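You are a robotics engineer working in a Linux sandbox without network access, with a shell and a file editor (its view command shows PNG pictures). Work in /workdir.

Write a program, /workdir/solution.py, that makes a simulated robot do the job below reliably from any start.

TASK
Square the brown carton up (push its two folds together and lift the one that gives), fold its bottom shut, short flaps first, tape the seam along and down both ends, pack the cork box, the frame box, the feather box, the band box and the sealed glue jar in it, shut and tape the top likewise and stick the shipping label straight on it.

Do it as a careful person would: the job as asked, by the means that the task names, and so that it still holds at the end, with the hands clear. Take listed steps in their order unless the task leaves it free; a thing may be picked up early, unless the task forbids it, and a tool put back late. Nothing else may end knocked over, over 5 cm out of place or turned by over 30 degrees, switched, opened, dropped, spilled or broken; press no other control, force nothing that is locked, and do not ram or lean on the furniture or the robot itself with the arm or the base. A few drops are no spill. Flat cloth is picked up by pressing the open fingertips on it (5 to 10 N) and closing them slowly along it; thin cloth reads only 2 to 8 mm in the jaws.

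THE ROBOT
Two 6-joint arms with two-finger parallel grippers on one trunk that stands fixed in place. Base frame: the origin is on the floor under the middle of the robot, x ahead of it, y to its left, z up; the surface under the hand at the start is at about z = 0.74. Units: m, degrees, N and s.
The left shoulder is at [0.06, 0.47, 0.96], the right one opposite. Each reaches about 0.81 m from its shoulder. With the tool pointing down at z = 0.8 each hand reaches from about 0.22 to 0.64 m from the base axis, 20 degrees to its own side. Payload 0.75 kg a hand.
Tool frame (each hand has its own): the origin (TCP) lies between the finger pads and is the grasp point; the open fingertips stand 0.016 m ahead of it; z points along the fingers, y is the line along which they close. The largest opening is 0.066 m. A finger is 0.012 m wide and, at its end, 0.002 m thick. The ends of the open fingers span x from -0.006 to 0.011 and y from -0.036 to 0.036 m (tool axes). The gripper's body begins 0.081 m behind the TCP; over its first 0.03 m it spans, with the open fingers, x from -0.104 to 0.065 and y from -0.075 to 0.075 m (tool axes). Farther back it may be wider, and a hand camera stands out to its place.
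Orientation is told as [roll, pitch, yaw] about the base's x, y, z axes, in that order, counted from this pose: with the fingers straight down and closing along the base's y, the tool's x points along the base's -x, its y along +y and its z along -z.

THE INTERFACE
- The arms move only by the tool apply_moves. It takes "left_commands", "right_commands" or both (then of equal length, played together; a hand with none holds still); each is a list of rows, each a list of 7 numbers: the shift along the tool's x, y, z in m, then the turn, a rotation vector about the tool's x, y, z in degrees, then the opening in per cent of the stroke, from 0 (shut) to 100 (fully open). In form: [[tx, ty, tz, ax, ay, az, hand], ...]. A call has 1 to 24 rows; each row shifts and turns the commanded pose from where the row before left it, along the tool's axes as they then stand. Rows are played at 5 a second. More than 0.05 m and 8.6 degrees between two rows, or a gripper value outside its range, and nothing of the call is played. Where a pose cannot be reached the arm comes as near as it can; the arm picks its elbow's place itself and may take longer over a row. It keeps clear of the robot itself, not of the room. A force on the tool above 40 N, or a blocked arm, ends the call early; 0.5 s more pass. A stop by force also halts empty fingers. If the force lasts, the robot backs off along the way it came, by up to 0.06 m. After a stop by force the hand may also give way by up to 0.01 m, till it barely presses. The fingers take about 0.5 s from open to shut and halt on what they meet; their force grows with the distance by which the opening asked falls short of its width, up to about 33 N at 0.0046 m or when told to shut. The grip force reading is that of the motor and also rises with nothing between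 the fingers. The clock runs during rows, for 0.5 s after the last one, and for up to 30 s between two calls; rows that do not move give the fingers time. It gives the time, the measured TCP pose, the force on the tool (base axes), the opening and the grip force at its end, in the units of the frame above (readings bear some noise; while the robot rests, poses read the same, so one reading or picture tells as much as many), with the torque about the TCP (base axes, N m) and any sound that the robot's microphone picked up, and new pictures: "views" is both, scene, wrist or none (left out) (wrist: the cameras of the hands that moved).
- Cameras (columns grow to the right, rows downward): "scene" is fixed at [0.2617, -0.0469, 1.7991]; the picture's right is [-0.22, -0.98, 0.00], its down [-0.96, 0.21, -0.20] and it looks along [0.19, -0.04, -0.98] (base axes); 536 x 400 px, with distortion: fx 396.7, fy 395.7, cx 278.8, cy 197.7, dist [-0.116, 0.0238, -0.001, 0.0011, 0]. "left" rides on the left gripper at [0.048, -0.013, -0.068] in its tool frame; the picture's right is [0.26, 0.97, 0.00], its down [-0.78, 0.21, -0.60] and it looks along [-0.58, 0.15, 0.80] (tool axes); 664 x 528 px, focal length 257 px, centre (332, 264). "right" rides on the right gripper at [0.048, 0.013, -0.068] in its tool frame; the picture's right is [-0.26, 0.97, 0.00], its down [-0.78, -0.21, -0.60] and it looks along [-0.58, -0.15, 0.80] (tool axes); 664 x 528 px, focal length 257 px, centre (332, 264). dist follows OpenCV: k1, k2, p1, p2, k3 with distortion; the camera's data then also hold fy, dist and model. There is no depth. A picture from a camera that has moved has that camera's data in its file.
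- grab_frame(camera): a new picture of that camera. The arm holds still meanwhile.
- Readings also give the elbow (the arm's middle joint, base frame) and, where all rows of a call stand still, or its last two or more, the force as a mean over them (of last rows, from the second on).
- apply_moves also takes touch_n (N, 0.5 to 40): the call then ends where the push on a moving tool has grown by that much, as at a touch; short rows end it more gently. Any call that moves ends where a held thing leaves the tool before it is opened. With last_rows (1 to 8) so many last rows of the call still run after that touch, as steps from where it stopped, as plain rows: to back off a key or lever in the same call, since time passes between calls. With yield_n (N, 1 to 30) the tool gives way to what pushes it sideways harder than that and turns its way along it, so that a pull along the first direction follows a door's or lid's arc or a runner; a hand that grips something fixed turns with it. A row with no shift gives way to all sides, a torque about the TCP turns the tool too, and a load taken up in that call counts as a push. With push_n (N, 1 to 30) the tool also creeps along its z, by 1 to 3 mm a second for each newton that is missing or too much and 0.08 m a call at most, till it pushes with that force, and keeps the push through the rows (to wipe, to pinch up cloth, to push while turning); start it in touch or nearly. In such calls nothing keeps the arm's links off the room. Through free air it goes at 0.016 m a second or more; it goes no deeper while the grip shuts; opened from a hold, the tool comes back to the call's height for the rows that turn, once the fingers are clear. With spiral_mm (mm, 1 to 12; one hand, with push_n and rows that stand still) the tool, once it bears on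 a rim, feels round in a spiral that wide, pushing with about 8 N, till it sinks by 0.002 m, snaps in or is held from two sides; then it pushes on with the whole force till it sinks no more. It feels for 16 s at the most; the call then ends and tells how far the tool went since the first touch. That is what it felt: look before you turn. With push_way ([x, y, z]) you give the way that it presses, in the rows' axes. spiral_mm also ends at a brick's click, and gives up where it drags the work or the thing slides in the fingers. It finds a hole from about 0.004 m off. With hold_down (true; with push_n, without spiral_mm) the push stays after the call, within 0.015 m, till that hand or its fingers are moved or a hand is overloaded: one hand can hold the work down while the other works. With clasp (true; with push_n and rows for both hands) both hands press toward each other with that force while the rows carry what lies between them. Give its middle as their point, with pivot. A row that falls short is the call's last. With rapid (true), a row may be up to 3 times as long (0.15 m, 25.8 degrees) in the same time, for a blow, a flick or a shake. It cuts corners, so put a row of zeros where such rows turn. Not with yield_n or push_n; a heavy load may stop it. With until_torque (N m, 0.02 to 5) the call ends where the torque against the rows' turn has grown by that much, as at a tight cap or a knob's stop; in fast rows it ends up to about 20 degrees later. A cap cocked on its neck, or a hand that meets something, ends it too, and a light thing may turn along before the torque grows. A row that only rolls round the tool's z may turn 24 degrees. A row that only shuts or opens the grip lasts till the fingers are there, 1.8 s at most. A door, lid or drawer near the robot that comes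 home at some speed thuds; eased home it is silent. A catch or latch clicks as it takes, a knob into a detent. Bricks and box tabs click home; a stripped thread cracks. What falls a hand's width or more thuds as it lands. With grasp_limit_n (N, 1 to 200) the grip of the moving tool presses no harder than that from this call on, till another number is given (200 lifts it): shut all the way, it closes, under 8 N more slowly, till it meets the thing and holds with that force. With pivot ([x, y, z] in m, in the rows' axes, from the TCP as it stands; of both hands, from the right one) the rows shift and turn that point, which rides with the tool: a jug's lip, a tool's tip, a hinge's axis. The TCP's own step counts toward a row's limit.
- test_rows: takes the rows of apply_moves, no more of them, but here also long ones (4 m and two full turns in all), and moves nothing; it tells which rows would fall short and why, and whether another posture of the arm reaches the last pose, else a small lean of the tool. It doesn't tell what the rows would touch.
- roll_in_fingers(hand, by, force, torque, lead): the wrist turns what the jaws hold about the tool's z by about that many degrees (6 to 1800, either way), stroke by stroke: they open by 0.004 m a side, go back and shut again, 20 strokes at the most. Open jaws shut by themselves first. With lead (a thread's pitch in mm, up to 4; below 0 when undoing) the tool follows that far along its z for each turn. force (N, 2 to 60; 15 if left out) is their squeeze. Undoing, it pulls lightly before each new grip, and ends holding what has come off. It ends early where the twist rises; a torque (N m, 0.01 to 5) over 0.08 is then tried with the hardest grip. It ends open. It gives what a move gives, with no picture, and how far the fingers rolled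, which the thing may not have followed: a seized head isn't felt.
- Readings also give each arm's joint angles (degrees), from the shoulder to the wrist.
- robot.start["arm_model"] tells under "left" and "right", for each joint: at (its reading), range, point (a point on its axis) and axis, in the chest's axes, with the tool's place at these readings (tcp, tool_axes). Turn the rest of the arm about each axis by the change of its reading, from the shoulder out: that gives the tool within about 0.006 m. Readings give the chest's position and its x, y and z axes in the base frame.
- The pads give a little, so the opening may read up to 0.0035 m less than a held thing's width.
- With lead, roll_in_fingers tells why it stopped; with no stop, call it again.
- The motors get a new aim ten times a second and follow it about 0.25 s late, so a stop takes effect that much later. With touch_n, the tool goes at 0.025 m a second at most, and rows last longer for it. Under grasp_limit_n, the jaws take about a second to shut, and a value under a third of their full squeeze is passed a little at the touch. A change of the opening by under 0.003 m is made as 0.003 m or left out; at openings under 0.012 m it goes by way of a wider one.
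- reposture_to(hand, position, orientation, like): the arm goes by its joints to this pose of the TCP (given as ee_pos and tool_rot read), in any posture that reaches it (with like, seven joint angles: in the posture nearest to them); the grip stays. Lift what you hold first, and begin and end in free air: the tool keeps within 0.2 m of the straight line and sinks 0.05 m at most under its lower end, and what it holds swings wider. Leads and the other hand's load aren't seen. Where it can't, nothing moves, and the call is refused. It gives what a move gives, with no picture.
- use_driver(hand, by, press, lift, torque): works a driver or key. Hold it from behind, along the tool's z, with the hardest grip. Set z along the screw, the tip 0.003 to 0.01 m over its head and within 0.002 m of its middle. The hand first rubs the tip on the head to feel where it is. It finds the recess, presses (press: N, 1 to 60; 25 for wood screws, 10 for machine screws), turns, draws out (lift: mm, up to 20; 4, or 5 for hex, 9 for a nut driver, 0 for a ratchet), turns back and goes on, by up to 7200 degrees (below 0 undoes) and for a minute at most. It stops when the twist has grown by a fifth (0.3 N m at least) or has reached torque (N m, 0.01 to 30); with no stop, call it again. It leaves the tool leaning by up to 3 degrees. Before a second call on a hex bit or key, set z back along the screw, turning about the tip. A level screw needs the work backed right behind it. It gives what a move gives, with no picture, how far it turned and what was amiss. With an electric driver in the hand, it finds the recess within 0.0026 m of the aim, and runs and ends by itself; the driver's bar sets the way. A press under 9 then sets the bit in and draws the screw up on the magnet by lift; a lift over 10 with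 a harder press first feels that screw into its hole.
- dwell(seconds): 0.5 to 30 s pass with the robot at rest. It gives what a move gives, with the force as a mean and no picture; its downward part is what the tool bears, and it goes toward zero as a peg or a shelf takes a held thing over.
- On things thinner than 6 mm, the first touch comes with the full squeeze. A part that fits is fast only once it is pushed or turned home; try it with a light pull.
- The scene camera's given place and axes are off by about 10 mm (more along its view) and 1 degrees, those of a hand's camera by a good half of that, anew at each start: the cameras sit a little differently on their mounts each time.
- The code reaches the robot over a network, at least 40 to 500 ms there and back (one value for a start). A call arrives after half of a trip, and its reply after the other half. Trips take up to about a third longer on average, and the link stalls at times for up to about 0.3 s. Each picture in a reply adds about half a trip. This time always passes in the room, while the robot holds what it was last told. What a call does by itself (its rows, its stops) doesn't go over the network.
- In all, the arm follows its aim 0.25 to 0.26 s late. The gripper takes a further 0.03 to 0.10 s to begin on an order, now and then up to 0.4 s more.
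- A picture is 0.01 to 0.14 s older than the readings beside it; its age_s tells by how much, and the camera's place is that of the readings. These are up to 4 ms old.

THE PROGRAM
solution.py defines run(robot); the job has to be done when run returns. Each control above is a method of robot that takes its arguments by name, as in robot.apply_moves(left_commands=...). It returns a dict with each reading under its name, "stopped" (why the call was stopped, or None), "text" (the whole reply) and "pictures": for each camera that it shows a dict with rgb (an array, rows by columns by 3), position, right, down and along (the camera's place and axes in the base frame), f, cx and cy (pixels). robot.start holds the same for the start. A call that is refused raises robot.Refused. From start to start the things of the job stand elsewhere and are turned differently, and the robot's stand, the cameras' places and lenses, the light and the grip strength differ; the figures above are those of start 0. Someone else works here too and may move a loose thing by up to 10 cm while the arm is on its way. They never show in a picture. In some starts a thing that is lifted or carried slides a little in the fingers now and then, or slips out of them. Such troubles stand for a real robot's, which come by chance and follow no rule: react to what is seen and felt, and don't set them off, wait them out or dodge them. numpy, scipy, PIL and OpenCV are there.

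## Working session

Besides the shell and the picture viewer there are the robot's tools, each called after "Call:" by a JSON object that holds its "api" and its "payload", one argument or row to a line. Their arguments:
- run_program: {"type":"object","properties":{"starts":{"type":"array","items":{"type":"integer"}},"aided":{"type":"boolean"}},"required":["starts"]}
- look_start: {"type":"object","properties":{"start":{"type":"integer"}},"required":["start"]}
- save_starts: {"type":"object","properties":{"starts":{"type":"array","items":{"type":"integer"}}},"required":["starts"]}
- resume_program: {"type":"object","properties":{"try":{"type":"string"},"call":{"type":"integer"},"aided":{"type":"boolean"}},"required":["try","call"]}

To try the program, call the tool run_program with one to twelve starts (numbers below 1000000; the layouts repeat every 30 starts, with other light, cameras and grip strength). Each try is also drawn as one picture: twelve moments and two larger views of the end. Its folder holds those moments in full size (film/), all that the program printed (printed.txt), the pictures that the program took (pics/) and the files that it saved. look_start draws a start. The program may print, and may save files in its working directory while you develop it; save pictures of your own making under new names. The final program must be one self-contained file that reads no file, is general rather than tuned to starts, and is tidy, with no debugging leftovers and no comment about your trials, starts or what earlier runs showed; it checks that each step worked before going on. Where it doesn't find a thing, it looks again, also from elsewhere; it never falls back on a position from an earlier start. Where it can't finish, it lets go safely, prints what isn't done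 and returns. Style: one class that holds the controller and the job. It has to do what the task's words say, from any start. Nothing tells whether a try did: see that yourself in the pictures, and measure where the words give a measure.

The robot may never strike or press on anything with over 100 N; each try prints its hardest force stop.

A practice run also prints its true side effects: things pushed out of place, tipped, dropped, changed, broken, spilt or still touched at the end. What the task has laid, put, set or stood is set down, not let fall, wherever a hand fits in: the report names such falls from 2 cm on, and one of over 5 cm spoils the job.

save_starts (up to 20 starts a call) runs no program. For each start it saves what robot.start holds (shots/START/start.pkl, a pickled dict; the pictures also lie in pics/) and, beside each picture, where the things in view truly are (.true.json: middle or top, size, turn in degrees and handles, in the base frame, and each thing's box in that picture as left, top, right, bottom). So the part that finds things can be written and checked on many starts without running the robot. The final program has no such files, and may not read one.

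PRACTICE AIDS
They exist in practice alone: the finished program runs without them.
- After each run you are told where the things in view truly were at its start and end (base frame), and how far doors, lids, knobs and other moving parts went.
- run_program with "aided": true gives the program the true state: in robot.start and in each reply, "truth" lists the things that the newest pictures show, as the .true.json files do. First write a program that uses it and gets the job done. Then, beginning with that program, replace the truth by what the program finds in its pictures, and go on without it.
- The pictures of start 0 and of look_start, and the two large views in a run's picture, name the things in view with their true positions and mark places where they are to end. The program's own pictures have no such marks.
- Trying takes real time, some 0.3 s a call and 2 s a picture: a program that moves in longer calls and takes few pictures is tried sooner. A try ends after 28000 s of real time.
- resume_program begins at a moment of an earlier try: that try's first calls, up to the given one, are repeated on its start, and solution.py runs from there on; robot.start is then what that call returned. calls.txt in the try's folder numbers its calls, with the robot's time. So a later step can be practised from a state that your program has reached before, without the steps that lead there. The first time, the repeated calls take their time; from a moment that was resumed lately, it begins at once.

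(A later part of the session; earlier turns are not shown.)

```bash
cd /workdir && ls exp tools runs && cat exp/e20.py && cat tools/lib.py
```

```text
exp:
e1.py
e10.py
e11.py
e12.py
e13.py
e14.py
e15.py
e16.py
e17.py
e18.py
e19.py
e2.py
e20.py
e3.py
e4.py
e5.py
e6.py
e7.py
e8.py
e9.py

runs:
002_start0
004_start0
005_start0
006_start0
006_start10
006_start7
007_start0
008_start0
009_start0
010_start0
011_start0
012_start0
013_start0
014_start0
015_start0
016_start0
017_start0
018_start0
019_start0
020_start0
021_start0
022_start0
023_start0
024_start0
025_start0
026_start0
027_start0
028_start0
029_start0

tools:
ba.py
base0.py
cam0.py
crop.py
dry.py
hist.py
kfit.py
last.sh
lay.py
lib.py
mk.sh
mont.py
pics.sh
def main(b):
    b.verbose=False
    c,u,n=flat(b); H=c+0.105*u+0.0035*Z
    def at(a,r=0.15,back=0,k=None):
        d=u*np.cos(np.radians(a))+Z*np.sin(np.radians(a)); o=np.cross(n,d); k=np.clip((a-30)/60,0,1) if k is None else k
        return tip(H+r*d+(0.005+back)*o+n*(-0.09+0.07*k),rot(Z,15*k)@frame(down(-u,max(35,72-a*0.8,a-80)),-n),x=0)
    p,R=at(4,0.168); b.jgo(R_,p+0.05*Z,R,g=0); b.go(R_,p,v=0.01)
    b.go(R_,*at(4.5,0.14),v=0.008)
    for A in ((6,9,12,16),(22,30,40,50,60,70,80,90),(100,110,120),(130,140),(147,)):
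        b.play({R_:chain(b.cmd[R_],[at(a,0.137) for a in A])})
        print(b.n,A[-1],'FL',b.F(L).round(),'FR %.0f %.0f'%(b.F(R_)@u,b.F(R_)[2]),end=''); look(b)
    b.play({R_:chain(b.cmd[R_],[at(a,0.137,k=1) for a in (135,120,105,90,75)])}); look(b)
    b.by(L,0.02*Z-0.015*n); b.by(L,0.05*Z-0.02*n-0.03*u); b.by(L,0.12*Z); b.jgo(L,V(0.3,0.25,1.0),rpy(0,0,-60)); b.by(R_,0.08*Z); look(b)
    c,u,n=flat(b); G=c+0.107*u+0.078*Z-0.112*n; R=frame(down(n,45),-u)
    b.jgo(R_,G-0.04*n+0.12*Z,R,g=50); b.go(R_,G-0.04*R[:,2]); b.go(R_,G,v=0.01); b.hold(R_,0,2); look(b)
    R1=rot(u,-90)@R; G1=G.copy(); G1[2]=0.742+0.165
    b.go(R_,G+0.04*Z,v=0.01); b.joints(); b.go(R_,G1+0.05*Z+0.05*n,R1,v=0.01,w=5); look(b)
    print({k:t.get('centre') for k,t in b.T.items() if 'wall' in k or k=='brown carton'})
import json, pickle
import numpy as np
from scipy.spatial.transform import Rotation as Rot
from PIL import Image
np.set_printoptions(precision=4, suppress=True, linewidth=220)
R0=np.diag([-1.,1,-1])
RT=np.array([[0,0,1.],[0,1,0],[-1,0,0]])
Z=np.array([0,0,1.]); X=np.array([1.,0,0]); Y=np.array([0,1.,0])
L,R_='left','right'
def rpy(*r): return Rot.from_euler('xyz',np.ravel(r),degrees=True).as_matrix()@R0
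def to_rpy(R): return Rot.from_matrix(R@R0).as_euler('xyz',degrees=True)
def unit(v):
    v=np.asarray(v,float); return v/np.linalg.norm(v)
def rot(axis,deg):
    a=unit(axis); t=np.radians(deg); K=np.array([[0,-a[2],a[1]],[a[2],0,-a[0]],[-a[1],a[0],0]])
    return np.eye(3)+np.sin(t)*K+(1-np.cos(t))*K@K
def rvec(R): return np.degrees(Rot.from_matrix(R).as_rotvec())
def hd(deg): return np.array([np.cos(np.radians(deg)),np.sin(np.radians(deg)),0])
def frame(z,y):
    z=unit(z); y=unit(y-z*(y@z)); return np.column_stack([np.cross(y,z),y,z])
def V(*a): return np.array(a,float)
LIM=np.array([[-175,175],[-104,70],[2,178],[-175,175],[-105,126],[-175,175]],float)
UP,FO,TO,OFF=0.30585,0.3,0.1997,11.228
def shoulder(h): return V(0.06,0.47 if h==L else -0.47,0.96)
def fk(h,q,full=False):
    s=-1 if h==L else 1
    A=rot(Z,s*q[0]); e=shoulder(h)+A@rot(Y,q[1]+OFF)@Z*UP
    B=A@rot(Y,q[1]+q[2]-90); w=e+B@X*FO
    R=B@rot(X,s*q[3])@rot(Y,q[4])@rot(X,s*q[5])@RT
    p=w+R[:,2]*TO
    return (p,R,e,w) if full else (p,R)
def ik_all(h,p,R):
    s=-1 if h==L else 1
    d=p-R[:,2]*TO-shoulder(h); r=np.hypot(d[0],d[1]); D=np.linalg.norm(d)
    c=(UP**2+FO**2-D*D)/(2*UP*FO)
    if abs(c)>=1: return []
    psi=np.degrees(np.arctan2(d[1],d[0]))
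    a=np.degrees(np.arctan2(r,d[2])-np.arccos((UP**2+D*D-FO**2)/(2*UP*D)))
    q2=a-OFF; q3=180-np.degrees(np.arccos(c))+OFF
    M=(rot(Z,psi)@rot(Y,q2+q3-90)).T@R@RT.T
    out=[]
    for k in (1,-1):
        q5=k*np.degrees(np.arccos(np.clip(M[0,0],-1,1)))
        q4=np.degrees(np.arctan2(k*M[1,0],-k*M[2,0])); q6=np.degrees(np.arctan2(k*M[0,1],k*M[0,2]))
        out.append(V(s*psi,q2,q3,s*q4,q5,s*q6))
    return out
def margin(q): return min((q-LIM[:,0]).min(),(LIM[:,1]-q).min())
def ik(h,p,R,near):
    c=[]
    for q in ik_all(h,p,R):
        for i in (3,5): q[i]+=360*np.round((near[i]-q[i])/360)
        c.append(q)
    return min(c,key=lambda q:np.abs(q-near).sum()) if c else None
def line(a,b,v=0.04,w=8,n=None):
    rv=rvec(a[1].T@b[1]); an=np.linalg.norm(rv)
    n=n or max(1,int(np.ceil(max(np.linalg.norm(b[0]-a[0])/v,an/w))))
    return [(a[0]+(b[0]-a[0])*i/n,a[1]@Rot.from_rotvec(np.radians(rv)*i/n).as_matrix()) for i in range(1,n+1)]
OFFS={0:{L:V(0.03,-0.12,0.11,0.8,-1.84,-3.85),R_:V(-0.79,-0.02,-0.75,1.28,0.96,-1.07)},
 7:{L:V(0.16,-0.16,0.06,-0.17,1.08,1.14),R_:V(0.13,-0.47,0.1,-0.7,1.33,1.65)},
 10:{L:V(0.78,0.33,0.07,-2.01,-1.52,-1.77),R_:V(0.34,0.52,-0.07,-1.44,-0.54,1.57)}}
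DB=V(0.15,1.0,0.42,0.2,0.3,0.25)
def sag(h,q):
    p,R,e,w=fk(h,q,True); r=np.hypot(*((w+p)/2-shoulder(h))[:2])
    return V(-0.14,0.95*r,-0.04,0.4,0.1,-0.15)
DRY=False
class B:
    def __init__(s,robot,start=0,state=None):
        s.r=robot; s.last=robot.start; s.T={}; s.n=0; s.verbose=True; s.off=OFFS[start]; s.shift={0:V(.0047,-.0027,.002),7:V(-.0032,-.0012,.001),10:V(.0019,.0008,-.004)}[start]; s.log={}; s.hist=[]
        s.raw={h:s.rawpose(h) for h in (L,R_)}
        s.qc={h:s.q(h) for h in (L,R_)}; s.dir={h:np.zeros(6) for h in (L,R_)}
        s.cmd={h:s.pose(h) for h in (L,R_)}
        s.grip={h:100. for h in (L,R_)}
        if state: s.__dict__.update(pickle.loads(state))
        s.take(robot.start)
    def sync(s):
        for h in (L,R_):
            s.take(s.r.reposture_to(hand=h,position=list(map(float,s.raw[h][0])),orientation=list(map(float,to_rpy(s.raw[h][1]))),like=s.last[h+'_joint angles'])); s.mark()
    def save(s): pickle.dump((s.log,s.hist),open('log.pkl','wb'))
    def mark(s):
        s.n+=1; s.log[s.n]=pickle.dumps({k:v for k,v in s.__dict__.items() if k not in('r','last','log','hist')})
    def take(s,r):
        if 'time_s' in r: s.last=r
        for t in r.get('truth') or []:
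            t['t']=s.last['time_s']
            for k in ('centre','top','pivot','handles'):
                if k in t: t[k]=(np.array(t[k])+s.shift).round(4).tolist()
            s.T[t['name'].replace('brown carton ','')]=t
    def rawpose(s,h): return np.array(s.last[h+'_ee_pos'],float), rpy(s.last[h+'_tool_rot'])
    def pose(s,h): return fk(h,s.q(h))
    def q(s,h): return np.delete(np.array(s.last[h+'_joint angles'],float),2)+s.off[h]
    def F(s,h): return np.array(s.last[h+'_ft_force'])
    def play(s,paths,tag='',**kw):
        n=max(len(p) for p in paths.values()); views=kw.pop('views',None)
        worst=(0,); steps=[]; prev=dict(s.raw); qc=dict(s.qc); dr=dict(s.dir); gr=dict(s.grip)
        for k in range(n):
            st={}
            for h,P in paths.items():
                t=P[min(k,len(P)-1)]; q=ik(h,t[0],t[1],qc[h])
                if q is None or margin(q)<1.5: raise RuntimeError(f'unreachable {tag} {h} row {k} {t[0]} {q}')
                dr[h]=np.clip(dr[h]+(q-qc[h])/0.15,-1,1); qc[h]=q
                if len(t)>2: gr[h]=t[2]
                st[h]=fk(h,q-s.off[h]+DB*dr[h]-sag(h,q))
            if DRY:
                A,C=spheres(L,qc[L],gr[L]),spheres(R_,qc[R_],gr[R_]); w=[(round((np.linalg.norm(A[:,None,:3]-C[None,:,:3],axis=2)-A[:,None,3]-C[None,:,3]).min()-0.012,3),'hands')]
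                w+=[clear(h,qc[h],gr[h],things(s))+(h,) for h in paths]; worst=min([worst]+w)
            m=max(len(line(prev[h],st[h],0.049,8.5)) for h in st)
            for j in range(m):
                steps.append({h:(line(prev[h],st[h],n=m)[j],paths[h][min(k,len(paths[h])-1)][:2],qc[h],dr[h],gr[h]) for h in st})
            prev.update(st)
        if worst[0]<0: print('ERR clearance',s.n+1,worst)
        for i in range(0,len(steps),24):
            args={h+'_commands':[] for h in paths}
            for st in steps[i:i+24]:
                for h,(t,c,q,d,g) in st.items():
                    p0,Ra=s.raw[h]; args[h+'_commands'].append([*map(float,Ra.T@(t[0]-p0)),*map(float,rvec(Ra.T@t[1])),float(g)])
                    s.raw[h],s.cmd[h],s.qc[h],s.dir[h],s.grip[h]=t,c,q,d,g
            if views and i+24>=len(steps): args['views']=views
            s.take(s.r.apply_moves(**args,**kw)); s.mark()
            s.hist.append((s.n,tag,{k:v for k,v in s.last.items() if k!='pictures'},dict(s.cmd)))
            x=[l for l in s.last['text'].split('\n') if not l.startswith(('time_s','left_','right_','chest','left joints allow','right joints allow'))]
            if x: print('NOTE',s.n,[l[:250] for l in x])
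            if 'out of reach' in s.last['text']: raise RuntimeError('short')
            if s.last['stopped']: break
        for h in paths: s.show(h,tag)
        if s.last['stopped']: raise RuntimeError('STOP '+s.last['stopped'])
        return s.last
    def show(s,h,tag=''):
        if not s.verbose: return
        pm,Rm=s.pose(h); p,R=s.cmd[h]; f=lambda v,n=0:','.join(f'{x:.{n}f}' for x in v)
        print(f"#{s.n} {tag} {h[0]} p {f(pm*1e3)} e {f((pm-p)*1e3)} r {f(rvec(Rm@R.T),1)} F {f(s.F(h))} g {s.last[h+'_grip_width']*1e3:.1f} q {f(s.q(h))}")
    def go(s,h,p=None,R=None,g=None,v=0.03,w=7,tag='',n=None,**kw):
        if g is not None: s.grip[h]=g
        t=(s.cmd[h][0] if p is None else np.array(p,float), s.cmd[h][1] if R is None else R)
        return s.play({h:ease(s.cmd[h],line(s.cmd[h],t,v,w,n))},tag,**kw)
    def by(s,h,d,**kw): return s.go(h,s.cmd[h][0]+np.array(d,float),**kw)
    def jpath(s,h,p,R,flip=None):
        q0=s.qc[h]
        c=[q for q in ik_all(h,np.array(p,float),R) if margin(q)>1.5 and (flip is None or (q[4]<0)==flip)]
        if not c: raise RuntimeError(f'no ik {h} {p} {ik_all(h,np.array(p,float),R)}')
        q1=min(c,key=lambda q:np.abs(q-q0).sum())
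        for n in range(1,200):
            P=[fk(h,q0+(q1-q0)*i/n) for i in range(n+1)]
            if np.abs(q1-q0).max()/n<12 and all(np.linalg.norm(a[0]-b[0])<0.04 and np.linalg.norm(rvec(a[1].T@b[1]))<8 for a,b in zip(P,P[1:])): return ease(P[0],P[1:])
    def jgo(s,h,p,R,g=None,flip=False,tag='',**kw):
        if g is not None: s.grip[h]=g
        return s.play({h:s.jpath(h,p,R,flip)},tag,**kw)
    def hold(s,h,g=None,n=3,**kw):
        if g is not None: s.grip[h]=g
        return s.play({h:[s.cmd[h]]*n},**kw)
    def pic(s,cam):
        r=s.r.grab_frame(camera=cam); s.take(r); s.mark()
        return r
    def joints(s):
        T={k:t for k,t in s.T.items() if t['t']==s.last['time_s']}
        f=lambda v:','.join('%.0f'%(x*1e3) for x in v)
        print('   J',' '.join(''.join(w[0] for w in k.split())+'=%.0f'%t['now'] for k,t in sorted(T.items()) if abs(t.get('now',0))>0.6), *[f"{k[:5]} {f(t.get('centre',t.get('top')))} y{t['yaw']:.0f} t{t.get('tilt','')}" for k,t in T.items() if k in(globals().get('WATCH') or ('inside',))])
def ease(a,P):
    """split the last step so that the hand slows down"""
    a=P[-2] if len(P)>1 else a; b=P[-1]
    if np.linalg.norm(b[0]-a[0])<0.008 and np.linalg.norm(rvec(a[1].T@b[1]))<2: return P
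    m=line(a,b,n=20); return P[:-1]+[m[11],m[17],b]
def run(robot):
    b=B(robot,globals().get('START',0),globals().get('STATE'))
    try: main(b)
    except Exception as e:
        import traceback; print('ERR',repr(e)[:300],[f.lineno for f in traceback.extract_tb(e.__traceback__)])
    b.save(); print(' '*2500)
MP={L:V(0.0479,-0.0124,-0.0686),R_:V(0.0477,0.012,-0.0676)}
def _m(r,d,a):
    U,_,Vt=np.linalg.svd(np.column_stack([r,d,a])); return U@Vt
MR={L:_m([0.256,0.967,0],[-0.776,0.206,-0.597],[-0.577,0.153,0.802]),R_:_m([-0.256,0.967,0],[-0.776,-0.206,-0.597],[-0.577,-0.153,0.802])}
def view_pose(h,cam,tg,q0,pix=(0,-0.35),zmin=0.83):
    """best reachable tool pose with camera at cam and target at normalized pixel pix"""
    best=None; a=unit(V(*tg)-V(*cam)); r=unit(MR[h]@V(pix[0],pix[1],1))
    Rb=Rot.align_vectors([a],[r])[0].as_matrix()
    for k in range(0,360,15):
        R=rot(a,k)@Rb; p=V(*cam)-R@MP[h]
        pts=[p+R@V(*v) for v in [(0,.036,.016),(0,-.036,.016),(-.115,0,-.09),(.065,0,-.07),(0,.075,-.08),(0,-.075,-.08),(0,0,-.23)]]
        if min(x[2] for x in pts)<zmin: continue
        for q in ik_all(h,p,R):
            if margin(q)>6 and abs(q[4])>15:
                c=np.abs(q-q0).sum()
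                if best is None or c<best[0]: best=(c,p,R)
    return best and best[1:]
def tip(p,R,y=0.0,x=0.004): return V(*p)-R@V(x,y,0.016),R
def down(d,deg): return unit(d)*np.cos(np.radians(deg))-Z*np.sin(np.radians(deg))
def chain(a,way,v=0.01,w=4):
    P=[]
    for t in way: P+=line(a,t,v,w); a=t
    return P
def flat(b):
    t=b.T['inside']; u=hd(t['yaw']); c=V(*t['top'])+0.045*np.cross(Z,u); c[2]=0.74+b.shift[2]
    return c,u,np.cross(Z,u)
def look(b,n=1): 
    v=b.verbose; b.verbose=False; b.play({h:[b.cmd[h]]*n for h in b.cmd},views='both'); b.verbose=v; print('look',b.n); b.joints()
def jac(h,q):
    p,R=fk(h,q); J=np.zeros((6,6))
    for j in range(6):
        p1,R1=fk(h,q+0.01*np.eye(6)[j]); J[:,j]=np.r_[p1-p,np.radians(rvec(R1@R.T))]/np.radians(0.01)
    return J
GC=V(-0.1405,0.0495,0); GH=V(-0.2295,0.0315,0)
def gun_true(b,near):
    """true pose (roller centre, axes a b c) of the gun from the truth, nearest to the axes 'near'"""
    t=b.T['red tape gun']; c=V(*t['centre']); d=unit(V(*t['handles'][0])-c)
    R1=Rot.align_vectors([d],[near@unit(GH-GC)])[0].as_matrix()@near
    def cost(k):
        G=rot(d,k)@R1
        return (np.degrees(np.arccos(G[2,2]))-t['tilt'])**2+0.002*k*k
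    G=rot(d,min(np.arange(-60,60,.5),key=cost))@R1
    return c-G@GC,G
def gun_axes(t,lam):
    a=-Z*np.cos(np.radians(lam))-t*np.sin(np.radians(lam)); c=np.cross(Z,t)
    return np.column_stack([a,np.cross(c,a),c])
def gtool(b,P,G): return V(*P)+G@b.gp,G@b.gR
def gshow(b,tag=''):
    p,R=b.pose(R_); G=R@b.gR.T; P=p-G@b.gp; Gc=b.cmd[R_][1]@b.gR.T; Pc=b.cmd[R_][0]-Gc@b.gp
    Pt,Gt=gun_true(b,G); f=lambda v:','.join('%.0f'%x for x in v)
    print(b.n,tag,'cmd',f(Pc*1e3),'meas-cmd',f((P-Pc)*1e3),'true-meas',f((Pt-P)*1e3),'slip',f(rvec(G.T@Gt)),'dq',f(b.q(R_)-b.qc[R_]),'F',f(b.F(R_)),'M',b.last['right_moment'],'g %.1f'%(b.last['right_grip_width']*1e3),'' if b.T['red tape gun']['t']==b.last['time_s'] else 'OLD')
def gun_pick(b,a0=-0.188,el=54,dz=0.0):
    t=b.T['red tape gun']; G=rot(Z,t['yaw']); P=V(*t['centre'])-G@GC
    b.gp=V(a0,0.0315,dz); b.gR=frame(down(X,el),Y); b.gun0=(P,G)
    p,R=gtool(b,P,G)
    b.jgo(R_,p+0.09*Z,R,g=70,flip=None); b.go(R_,p,v=0.015); b.hold(R_,0,4); gshow(b,'grip')
    b.by(R_,0.05*Z,v=0.01); gshow(b); b.by(R_,0.2*Z); gshow(b)
def reach(h,p,R,near=None,m=6):
    c=[q for q in ik_all(h,p,R) if margin(q)>m and q[2]>30 and q[4]>8]
    return c[0] if c else None
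def grasp_R(h,p,yaw,q0):
    best=None
    for t in range(-45,46,5):
        for k in (0,180):
            R=rot(hd(yaw+90),t)@rpy(0,0,yaw+k); q=reach(h,p,R); q2=reach(h,p+0.08*Z,R)
            if q is None or q2 is None: continue
            c=abs(t)+0.05*abs(q[5])+0.5*max(0,70-q[2])
            if best is None or c<best[0]: best=(c,R)
    return best[1]
def move_good(b,h,name,to,dyaw=0):
    p0=None
    for i in range(3):
        t=b.T[name]; p=V(*t['centre']); p[2]=0.74+b.shift[2]+0.021
        if p0 is not None and np.linalg.norm(p-p0)<0.003: break
        R=grasp_R(h,p,t['yaw'],b.q(h)); b.jgo(h,p+0.06*Z,R,g=100,views='wrist'); p0=p
    b.go(h,p,v=0.015); b.hold(h,0,2,grasp_limit_n=12); b.by(h,0.08*Z)
    b.go(h,V(*to,p[2]+0.08),rot(Z,dyaw)@R); b.by(h,-0.08*Z,v=0.015); b.hold(h,100,2,grasp_limit_n=200); b.by(h,0.08*Z)
def tippos(b,h,y=0,x=0.004):
    p,R=b.pose(h); return p+R@V(x,y,0.016)
def hand_spheres(g):
    o=0.033*g/100; S=[]
    for s in (1,-1):
        for d,r,xs in ((.012,.004,(.0,.009)),(.025,.007,(-.001,.011)),(.04,.01,(-.003,.015)),(.06,.013,(-.008,.02)),(.08,.013,(-.006,.01))):
            S+=[(x,s*(o+r),.016-d,r) for x in xs]
    S+=[(x,y,-.092,.016) for y in np.linspace(-.062,.062,7) for x in (-.01,.01)]
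    S+=[(.055,0,-.082,.022),(-.05,0,-.13,.018)]+[(x,y,z,.02) for x,z in((-.1,-.115),(-.08,-.128),(-.105,-.135)) for y in (-.008,.008)]
    S+=[(-.008,0,z,.036) for z in (-.125,-.16,-.2)]
    return np.array(S)
def spheres(h,q,g):
    p,R,e,w=fk(h,q,True); S=hand_spheres(g)
    return np.vstack([np.c_[p+S[:,:3]@R.T,S[:,3]],np.c_[np.linspace(w,e,8),np.full(8,.04)]])
def sdist(S,box):
    c,R,half=box; d=np.abs((S[:,:3]-c)@R)-half
    return (np.linalg.norm(np.maximum(d,0),axis=1)+np.minimum(d.max(1),0)-S[:,3]).min()
GOODS=['cork box','frame box','feather box','band box','sealed glue jar']
def things(b,skip=()):
    O={k:(V(*t['centre']),rot(Z,t['yaw']),V(*t['size'])/2) for k,t in b.T.items() if k in GOODS+['label feeder','shipping label','red tape gun'] and k not in skip}
    O['base']=(V(0,0,0.8),np.eye(3),V(.187,.6,.035)); O['leaflet']=(V(.82,-.25,.87),np.eye(3),V(.1,.2,.14))
    return O
def clear(h,q,g,O,zt=0.742):
    S=spheres(h,q,g); d={k:sdist(S,o) for k,o in O.items()}; d['table']=(S[20:,2]-S[20:,3]).min()-zt
    k=min(d,key=d.get); return round(d[k],3),k
def chk(b,h,p,R,g,O=None):
    O=O or things(b)
    return [(q.round(),clear(h,q,g,O)) for q in ik_all(h,p,R) if margin(q)>2]
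def ang(b):
    k=max([k for k in('left wall','right wall','back wall') if k in b.T],key=lambda k:b.T[k]['t']); a=b.T[k]['now']
    return 180-a if k=='back wall' else a

def body(b):
    """pose of the carton from the truth: front wall centre and axes (u along the length, w to the back wall, t to the top)"""
    return b.T['inside']
```

Call:
{"api": "resume_program", "payload": {
  "try": "027_start0",
  "call": 38,
  "aided": true
}}

```text
start 0: the program ran to its end; ended at 134 s after 28 calls; force stops 0; side effects: none; picture: runs/030_start0/film.png
truly, at the start (base frame, m): brown carton middle [0.39, -0.174, 0.742], turned -68.0 degrees; cork box middle [0.325, 0.031, 0.753], turned 174.0 degrees; brown carton inside top [0.348, -0.191, 0.818], turned -68.0 degrees; frame box middle [0.448, 0.032, 0.76], turned 171.0 degrees; feather box middle [0.336, 0.216, 0.755], turned 150.0 degrees; band box middle [0.481, 0.24, 0.754], turned 179.0 degrees; sealed glue jar middle [0.467, 0.149, 0.759], turned -27.0 degrees; shipping label middle [0.568, 0.125, 0.815], turned -110.0 degrees; brown carton left bottom flap middle [0.3, -0.178, 0.748], turned to 0.0 degrees (shut 90.0, open 0.0); brown carton left wall middle [0.378, -0.146, 0.748], turned to 2.0 degrees (shut 90.0, open 0.0); brown carton front bottom flap middle [0.307, -0.208, 0.742], turned to 0.0 degrees (shut 90.0, open 0.0); brown carton left top flap middle [0.457, -0.115, 0.748], turned to 0.0 degrees (shut 90.0, open 0.0); brown carton front top flap middle [0.472, -0.141, 0.742], turned to 0.0 degrees (shut 90.0, open 0.0); brown carton back bottom flap middle [0.363, -0.347, 0.751], turned to 0.0 degrees (shut 90.0, open 0.0); brown carton back wall middle [0.446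, -0.313, 0.751], turned to 178.0 degrees (shut 90.0, open 0.0); label feeder middle [0.593, 0.116, 0.777], turned -110.0 degrees
truly, at the end (base frame, m): brown carton middle [0.502, -0.046, 0.742], turned -99.0 degrees; cork box middle [0.315, 0.128, 0.753], turned 159.0 degrees; brown carton inside top [0.458, -0.039, 0.818], turned -99.0 degrees; frame box middle [0.393, 0.291, 0.76], turned 172.0 degrees; feather box middle [0.336, 0.216, 0.755], turned 150.0 degrees; band box middle [0.481, 0.24, 0.754], turned 179.0 degrees; sealed glue jar middle [0.467, 0.149, 0.759], turned -27.0 degrees; shipping label middle [0.568, 0.125, 0.815], turned -110.0 degrees; brown carton back bottom flap middle [0.392, -0.171, 0.798], turned to -1.0 degrees (shut 90.0, open 0.0); brown carton right bottom flap middle [0.39, -0.206, 0.768], turned to 1.1 degrees (shut 90.0, open 0.0); brown carton back wall middle [0.479, -0.185, 0.797], turned to 159.8 degrees (shut 90.0, open 0.0); brown carton front bottom flap middle [0.414, -0.032, 0.742], turned to 0.2 degrees (shut 90.0, open 0.0); brown carton left bottom flap middle [0.424, 0.002, 0.771], turned to 0.2 degrees (shut 90.0, open 0.0); brown carton left wall middle [0.508, -0.011, 0.771], turned to 20.2 degrees (shut 90.0, open 0.0); brown carton back top flap middle [0.567, -0.2, 0.797], turned to 0.0 degrees (shut 90.0, open 0.0); brown carton front top flap middle [0.59, -0.061, 0.742], turned to 0.5 degrees (shut 90.0, open 0.0)
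truly, parts that move: brown carton left bottom flap turns from 90 (shut) to 0 (open) degrees: 0 at the start, 0 to 0.5 on the way, 0.2 at the end; brown carton left wall turns from 90 (shut) to 0 (open) degrees: 2 at the start, 2 to 71.4 on the way, 20.2 at the end; brown carton front bottom flap turns from 90 (shut) to 0 (open) degrees: 0 at the start, 0 to 0.2 on the way, 0.2 at the end; brown carton left top flap turns from 90 (shut) to 0 (open) degrees: 0 at the start, 0 to 0.9 on the way, 0.7 at the end; brown carton front top flap turns from 90 (shut) to 0 (open) degrees: 0 at the start, 0 to 0.5 on the way, 0.5 at the end; brown carton back bottom flap turns from 90 (shut) to 0 (open) degrees: 0 at the start, -1.7 to 0 on the way, -1 at the end; brown carton back wall turns from 90 (shut) to 0 (open) degrees: 178 at the start, 108.6 to 178 on the way, 159.8 at the end; brown carton back top flap turns from 90 (shut) to 0 (open) degrees: 0 at the start, 0 to 0 on the way, 0 at the end
```

```bash
cd /workdir && tools/last.sh; cat tools/last.sh tools/mk.sh tools/pics.sh; cat exp/e18.py exp/e19.py exp/e16.py exp/e17.py
```

```text
runs/030_start0
42 16 FL [-2. 12. 13.] FR 8 -4look 43
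   J bbf=-2 bw=167 lw=13 rw=13 insid 439,-139,821 y-114 t
44 90 FL [2. 8. 9.] FR 9 10look 45
   J bbf=-1 bw=109 lw=71 rbf=3 rw=71 insid 445,-107,820 y-94 t
46 120 FL [ 0.  6. 11.] FR 4 1look 47
   J bbf=-1 bw=156 rbf=1 rw=24 insid 463,-42,820 y-99 t
48 140 FL [-0.  6. 10.] FR 5 1look 49
   J bbf=-1 bw=156 rbf=1 rw=24 insid 463,-42,820 y-99 t
50 147 FL [-1.  7. 11.] FR 6 0look 51
   J bbf=-1 bw=156 rbf=1 rw=24 insid 463,-42,820 y-99 t
look 53
   J bbf=-1 bw=156 lw=24 rbf=1 rw=24 insid 463,-42,820 y-99 t
look 59
   J bbf=-1 bw=156 lw=24 insid 463,-42,820 y-99 t
look 65
   J bbf=-1 bw=160 lw=20 rbf=1 rw=20 insid 463,-42,820 y-99 t
   J bbf=-1 bw=160 lw=20 rbf=1 rw=20 insid 463,-42,820 y-99 t
ERR RuntimeError('unreachable  right row 17 [ 0.4281 -0.1445  0.9548] [ 31.1804  60.9886  19.9044  34.524  129.0684  55.1389]') [164, 296, 134, 99]

054_left.png 054_right.png 054_scene.png 060_left.png 060_right.png 060_scene.png 063_left.png 063_right.png 063_scene.png 065_left.png 065_right.png 065_scene.png 067_left.png 067_right.png 067_scene.png 069_left.png 069_right.png 069_scene.png 071_left.png 071_right.png 071_scene.png 078_left.png 078_right.png 078_scene.png 085_left.png 085_right.png 085_scene.png #!/bin/bash
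cd /workdir; d=$(ls -d runs/* | tail -1); echo $d; sed 's/ *$//' $d/printed.txt | cut -c1-${1:-220}; ls $d/pics | grep png | tr '\n' ' '
#!/bin/bash
# mk.sh exp.py [run call]
cd /workdir; cat tools/lib.py $1 > solution.py
if [ -n "$2" ]; then python3 -c "
import pickle
print('STATE=',repr(pickle.load(open('runs/$2/log.pkl','rb'))[0][$3]))" >> solution.py; fi
python3 -m py_compile solution.py
python3 tools/dry.py $2 $3
#!/bin/bash
# pics.sh cols scale [grep pattern] [sed range]
cd /workdir; d=${RUN:-$(ls -d runs/* | tail -1)}; python3 tools/mont.py tmp/a.png $1 $2 $(ls $d/pics/*.png | grep -v 000_ | grep -E "${3:-png}" | sed -n "${4:-p}")
def main(b):
    b.verbose=False
    c,u,n=flat(b); H=c+0.105*u+0.0035*Z-0.09*n
    def at(a,r=0.15,back=0):
        d=u*np.cos(np.radians(a))+Z*np.sin(np.radians(a)); o=np.cross(n,d)
        return tip(H+r*d+(0.005+back)*o,frame(down(-u,max(35,72-a*0.8)),-n),x=0)
    p,R=at(4,0.165); print(chk(b,R_,p,R,0)[0]); b.jgo(R_,p+0.05*Z,R,g=0); b.go(R_,p,v=0.01)
    for a in (3,5,8,15,25,40,50,60,70,80,90,100,110,120):
        b.go(R_,*at(a,0.137),v=0.008)
        print(b.n,a,'FL',b.F(L).round(),'FR %.0f %.0f'%(b.F(R_)@u,b.F(R_)[2]),end=''); b.joints()
        if a==15 and ang(b)<5 and b.last['truth']: look(b); return
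        if a in(60,90,110,120):
            b.go(R_,*at(a-20,0.137,0.03),v=0.01); look(b)
def main(b):
    b.verbose=False
    c,u,n=flat(b); H=c+0.105*u+0.0035*Z-0.085*n
    def at(a,r=0.15,back=0):
        d=u*np.cos(np.radians(a))+Z*np.sin(np.radians(a)); o=np.cross(n,d)
        return tip(H+r*d+(0.005+back)*o,frame(down(-u,max(35,72-a*0.8,a-95)),-n),x=0)
    for a in (85,70,55,40,55,70,90,110,125,140,120,100,85,70,55,70,90,110,125,140,155,140,120,100,85,70):
        b.go(R_,*at(a,0.13),v=0.012)
        print(b.n,a,ang(b),b.T['right bottom flap']['now'],b.T['inside']['yaw'],end=' | ')
    for i in range(3):
        b.hold(R_,n=24); print(ang(b))
    look(b)
def main(b):
    b.verbose=False
    c,u,n=flat(b)
    Rr=frame(down(-u,80),-n); m=c+0.075*u
    b.jgo(R_,*tip(m+0.05*Z,Rr),g=100); b.go(R_,*tip(m+0.004*Z,Rr),v=0.01); print(b.F(R_)); p0=tippos(b,R_)
    b.by(R_,V(0.04,-0.05,0),v=0.008); print(b.F(R_),tippos(b,R_)-p0,flat(b)[0]-c); b.by(R_,V(-0.03,-0.1,0.12)); b.joints()
    c,u,n=flat(b)
    P=c+0.01*u-0.1225*n
    Rl=rot(n,-20)@frame(down(n,50),Z)
    print(chk(b,L,*tip(P+0.004*Z,Rl),0)[0])
    b.by(L,0.08*Z)
    b.jgo(L,*tip(P-0.015*n+0.1*Z,Rl),g=0,flip=None); b.go(L,*tip(P-0.012*n+0.008*Z,Rl),v=0.01)
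    b.by(L,0.017*n,v=0.004); print(tippos(b,L)-P)
    b.by(L,-0.02*Z,v=0.004); look(b); print(tippos(b,L)-P,b.F(L))
    c,u,n=flat(b); H=c+0.105*u+0.0035*Z-0.01*n
    def at(a,r=0.15,back=0):
        d=u*np.cos(np.radians(a))+Z*np.sin(np.radians(a)); o=np.cross(n,d)
        return tip(H+r*d+(0.005+back)*o,frame(down(-u,max(35,85-a*0.8)),-n),x=0)
    p,R=at(2,0.162); b.jgo(R_,p+0.05*Z,R,g=100); b.go(R_,p,v=0.01)
    for a in (2,4,8,15,25,40,50,60,70,80,90,100,110,120):
        b.go(R_,*at(a,0.143),v=0.008)
        print(b.n,a,'FL',b.F(L).round(),'FR %.0f %.0f'%(b.F(R_)@u,b.F(R_)[2]),'ang',ang(b),b.T['inside']['top'],b.T['inside']['yaw'])
        if a==15 and ang(b)<5 and b.last['truth']: look(b); return
        if a in(60,90,110,120):
            b.go(R_,*at(a-20,0.143,0.03),v=0.01); look(b)
import re
def main(b):
    b.verbose=False
    b.jgo(R_,V(0.3,-0.65,1.05),rpy(0,0,0))
    def probe(h,way,end):
        a=b.raw[h]; P=way+line(way[-1],end,n=20); rows=[]
        for t in P: rows.append([*map(float,a[1].T@(t[0]-a[0])),*map(float,rvec(a[1].T@t[1])),0.]); a=t
        tx=b.r.test_rows(**{h+'_commands':rows})['text']; m=re.search(r'row (\d+)',tx)
        print(way[-1][0],'->',P[int(m.group(1))-1][0] if m else None,tx[:230].replace('\n',' | ') if not m or 'body' not in tx else re.search(r'short by [\d.]+',tx).group(0) if 'short by' in tx else tx[:200])
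    R=rpy(0,0,0); b.jgo(L,V(0.33,0.15,1.0),R,g=0)
    for x,y in ((0.1,0.15),(0.1,0.0),(0.0,0.0),(0.15,0.0),(0.18,0.0),(0.2,0.0),(0.22,0.0),(0.25,0),(0.2,0.2)):
        probe(L,[(V(x,y,1.0),R),(V(x,y,0.9),R)],(V(x,y,0.7),R))
    for y,z in ((0,0.83),(0,0.8),(0,0.77),(0,0.74),(0,0.70),(0.2,0.8),(0.2,0.74)):
        probe(L,[(V(0.33,y,z),R)],(V(0.13,y,z),R))
    R=rpy(0,0,170)
    for y,z in ((0,0.74),(0,0.70),(0.15,0.66),(0.15,0.62)):
        probe(L,[(V(0.36,0.15,0.9),rpy(0,0,-90)),(V(0.36,y,z),rpy(0,0,-179))],(V(0.16,y,z),rpy(0,0,-179)))
```

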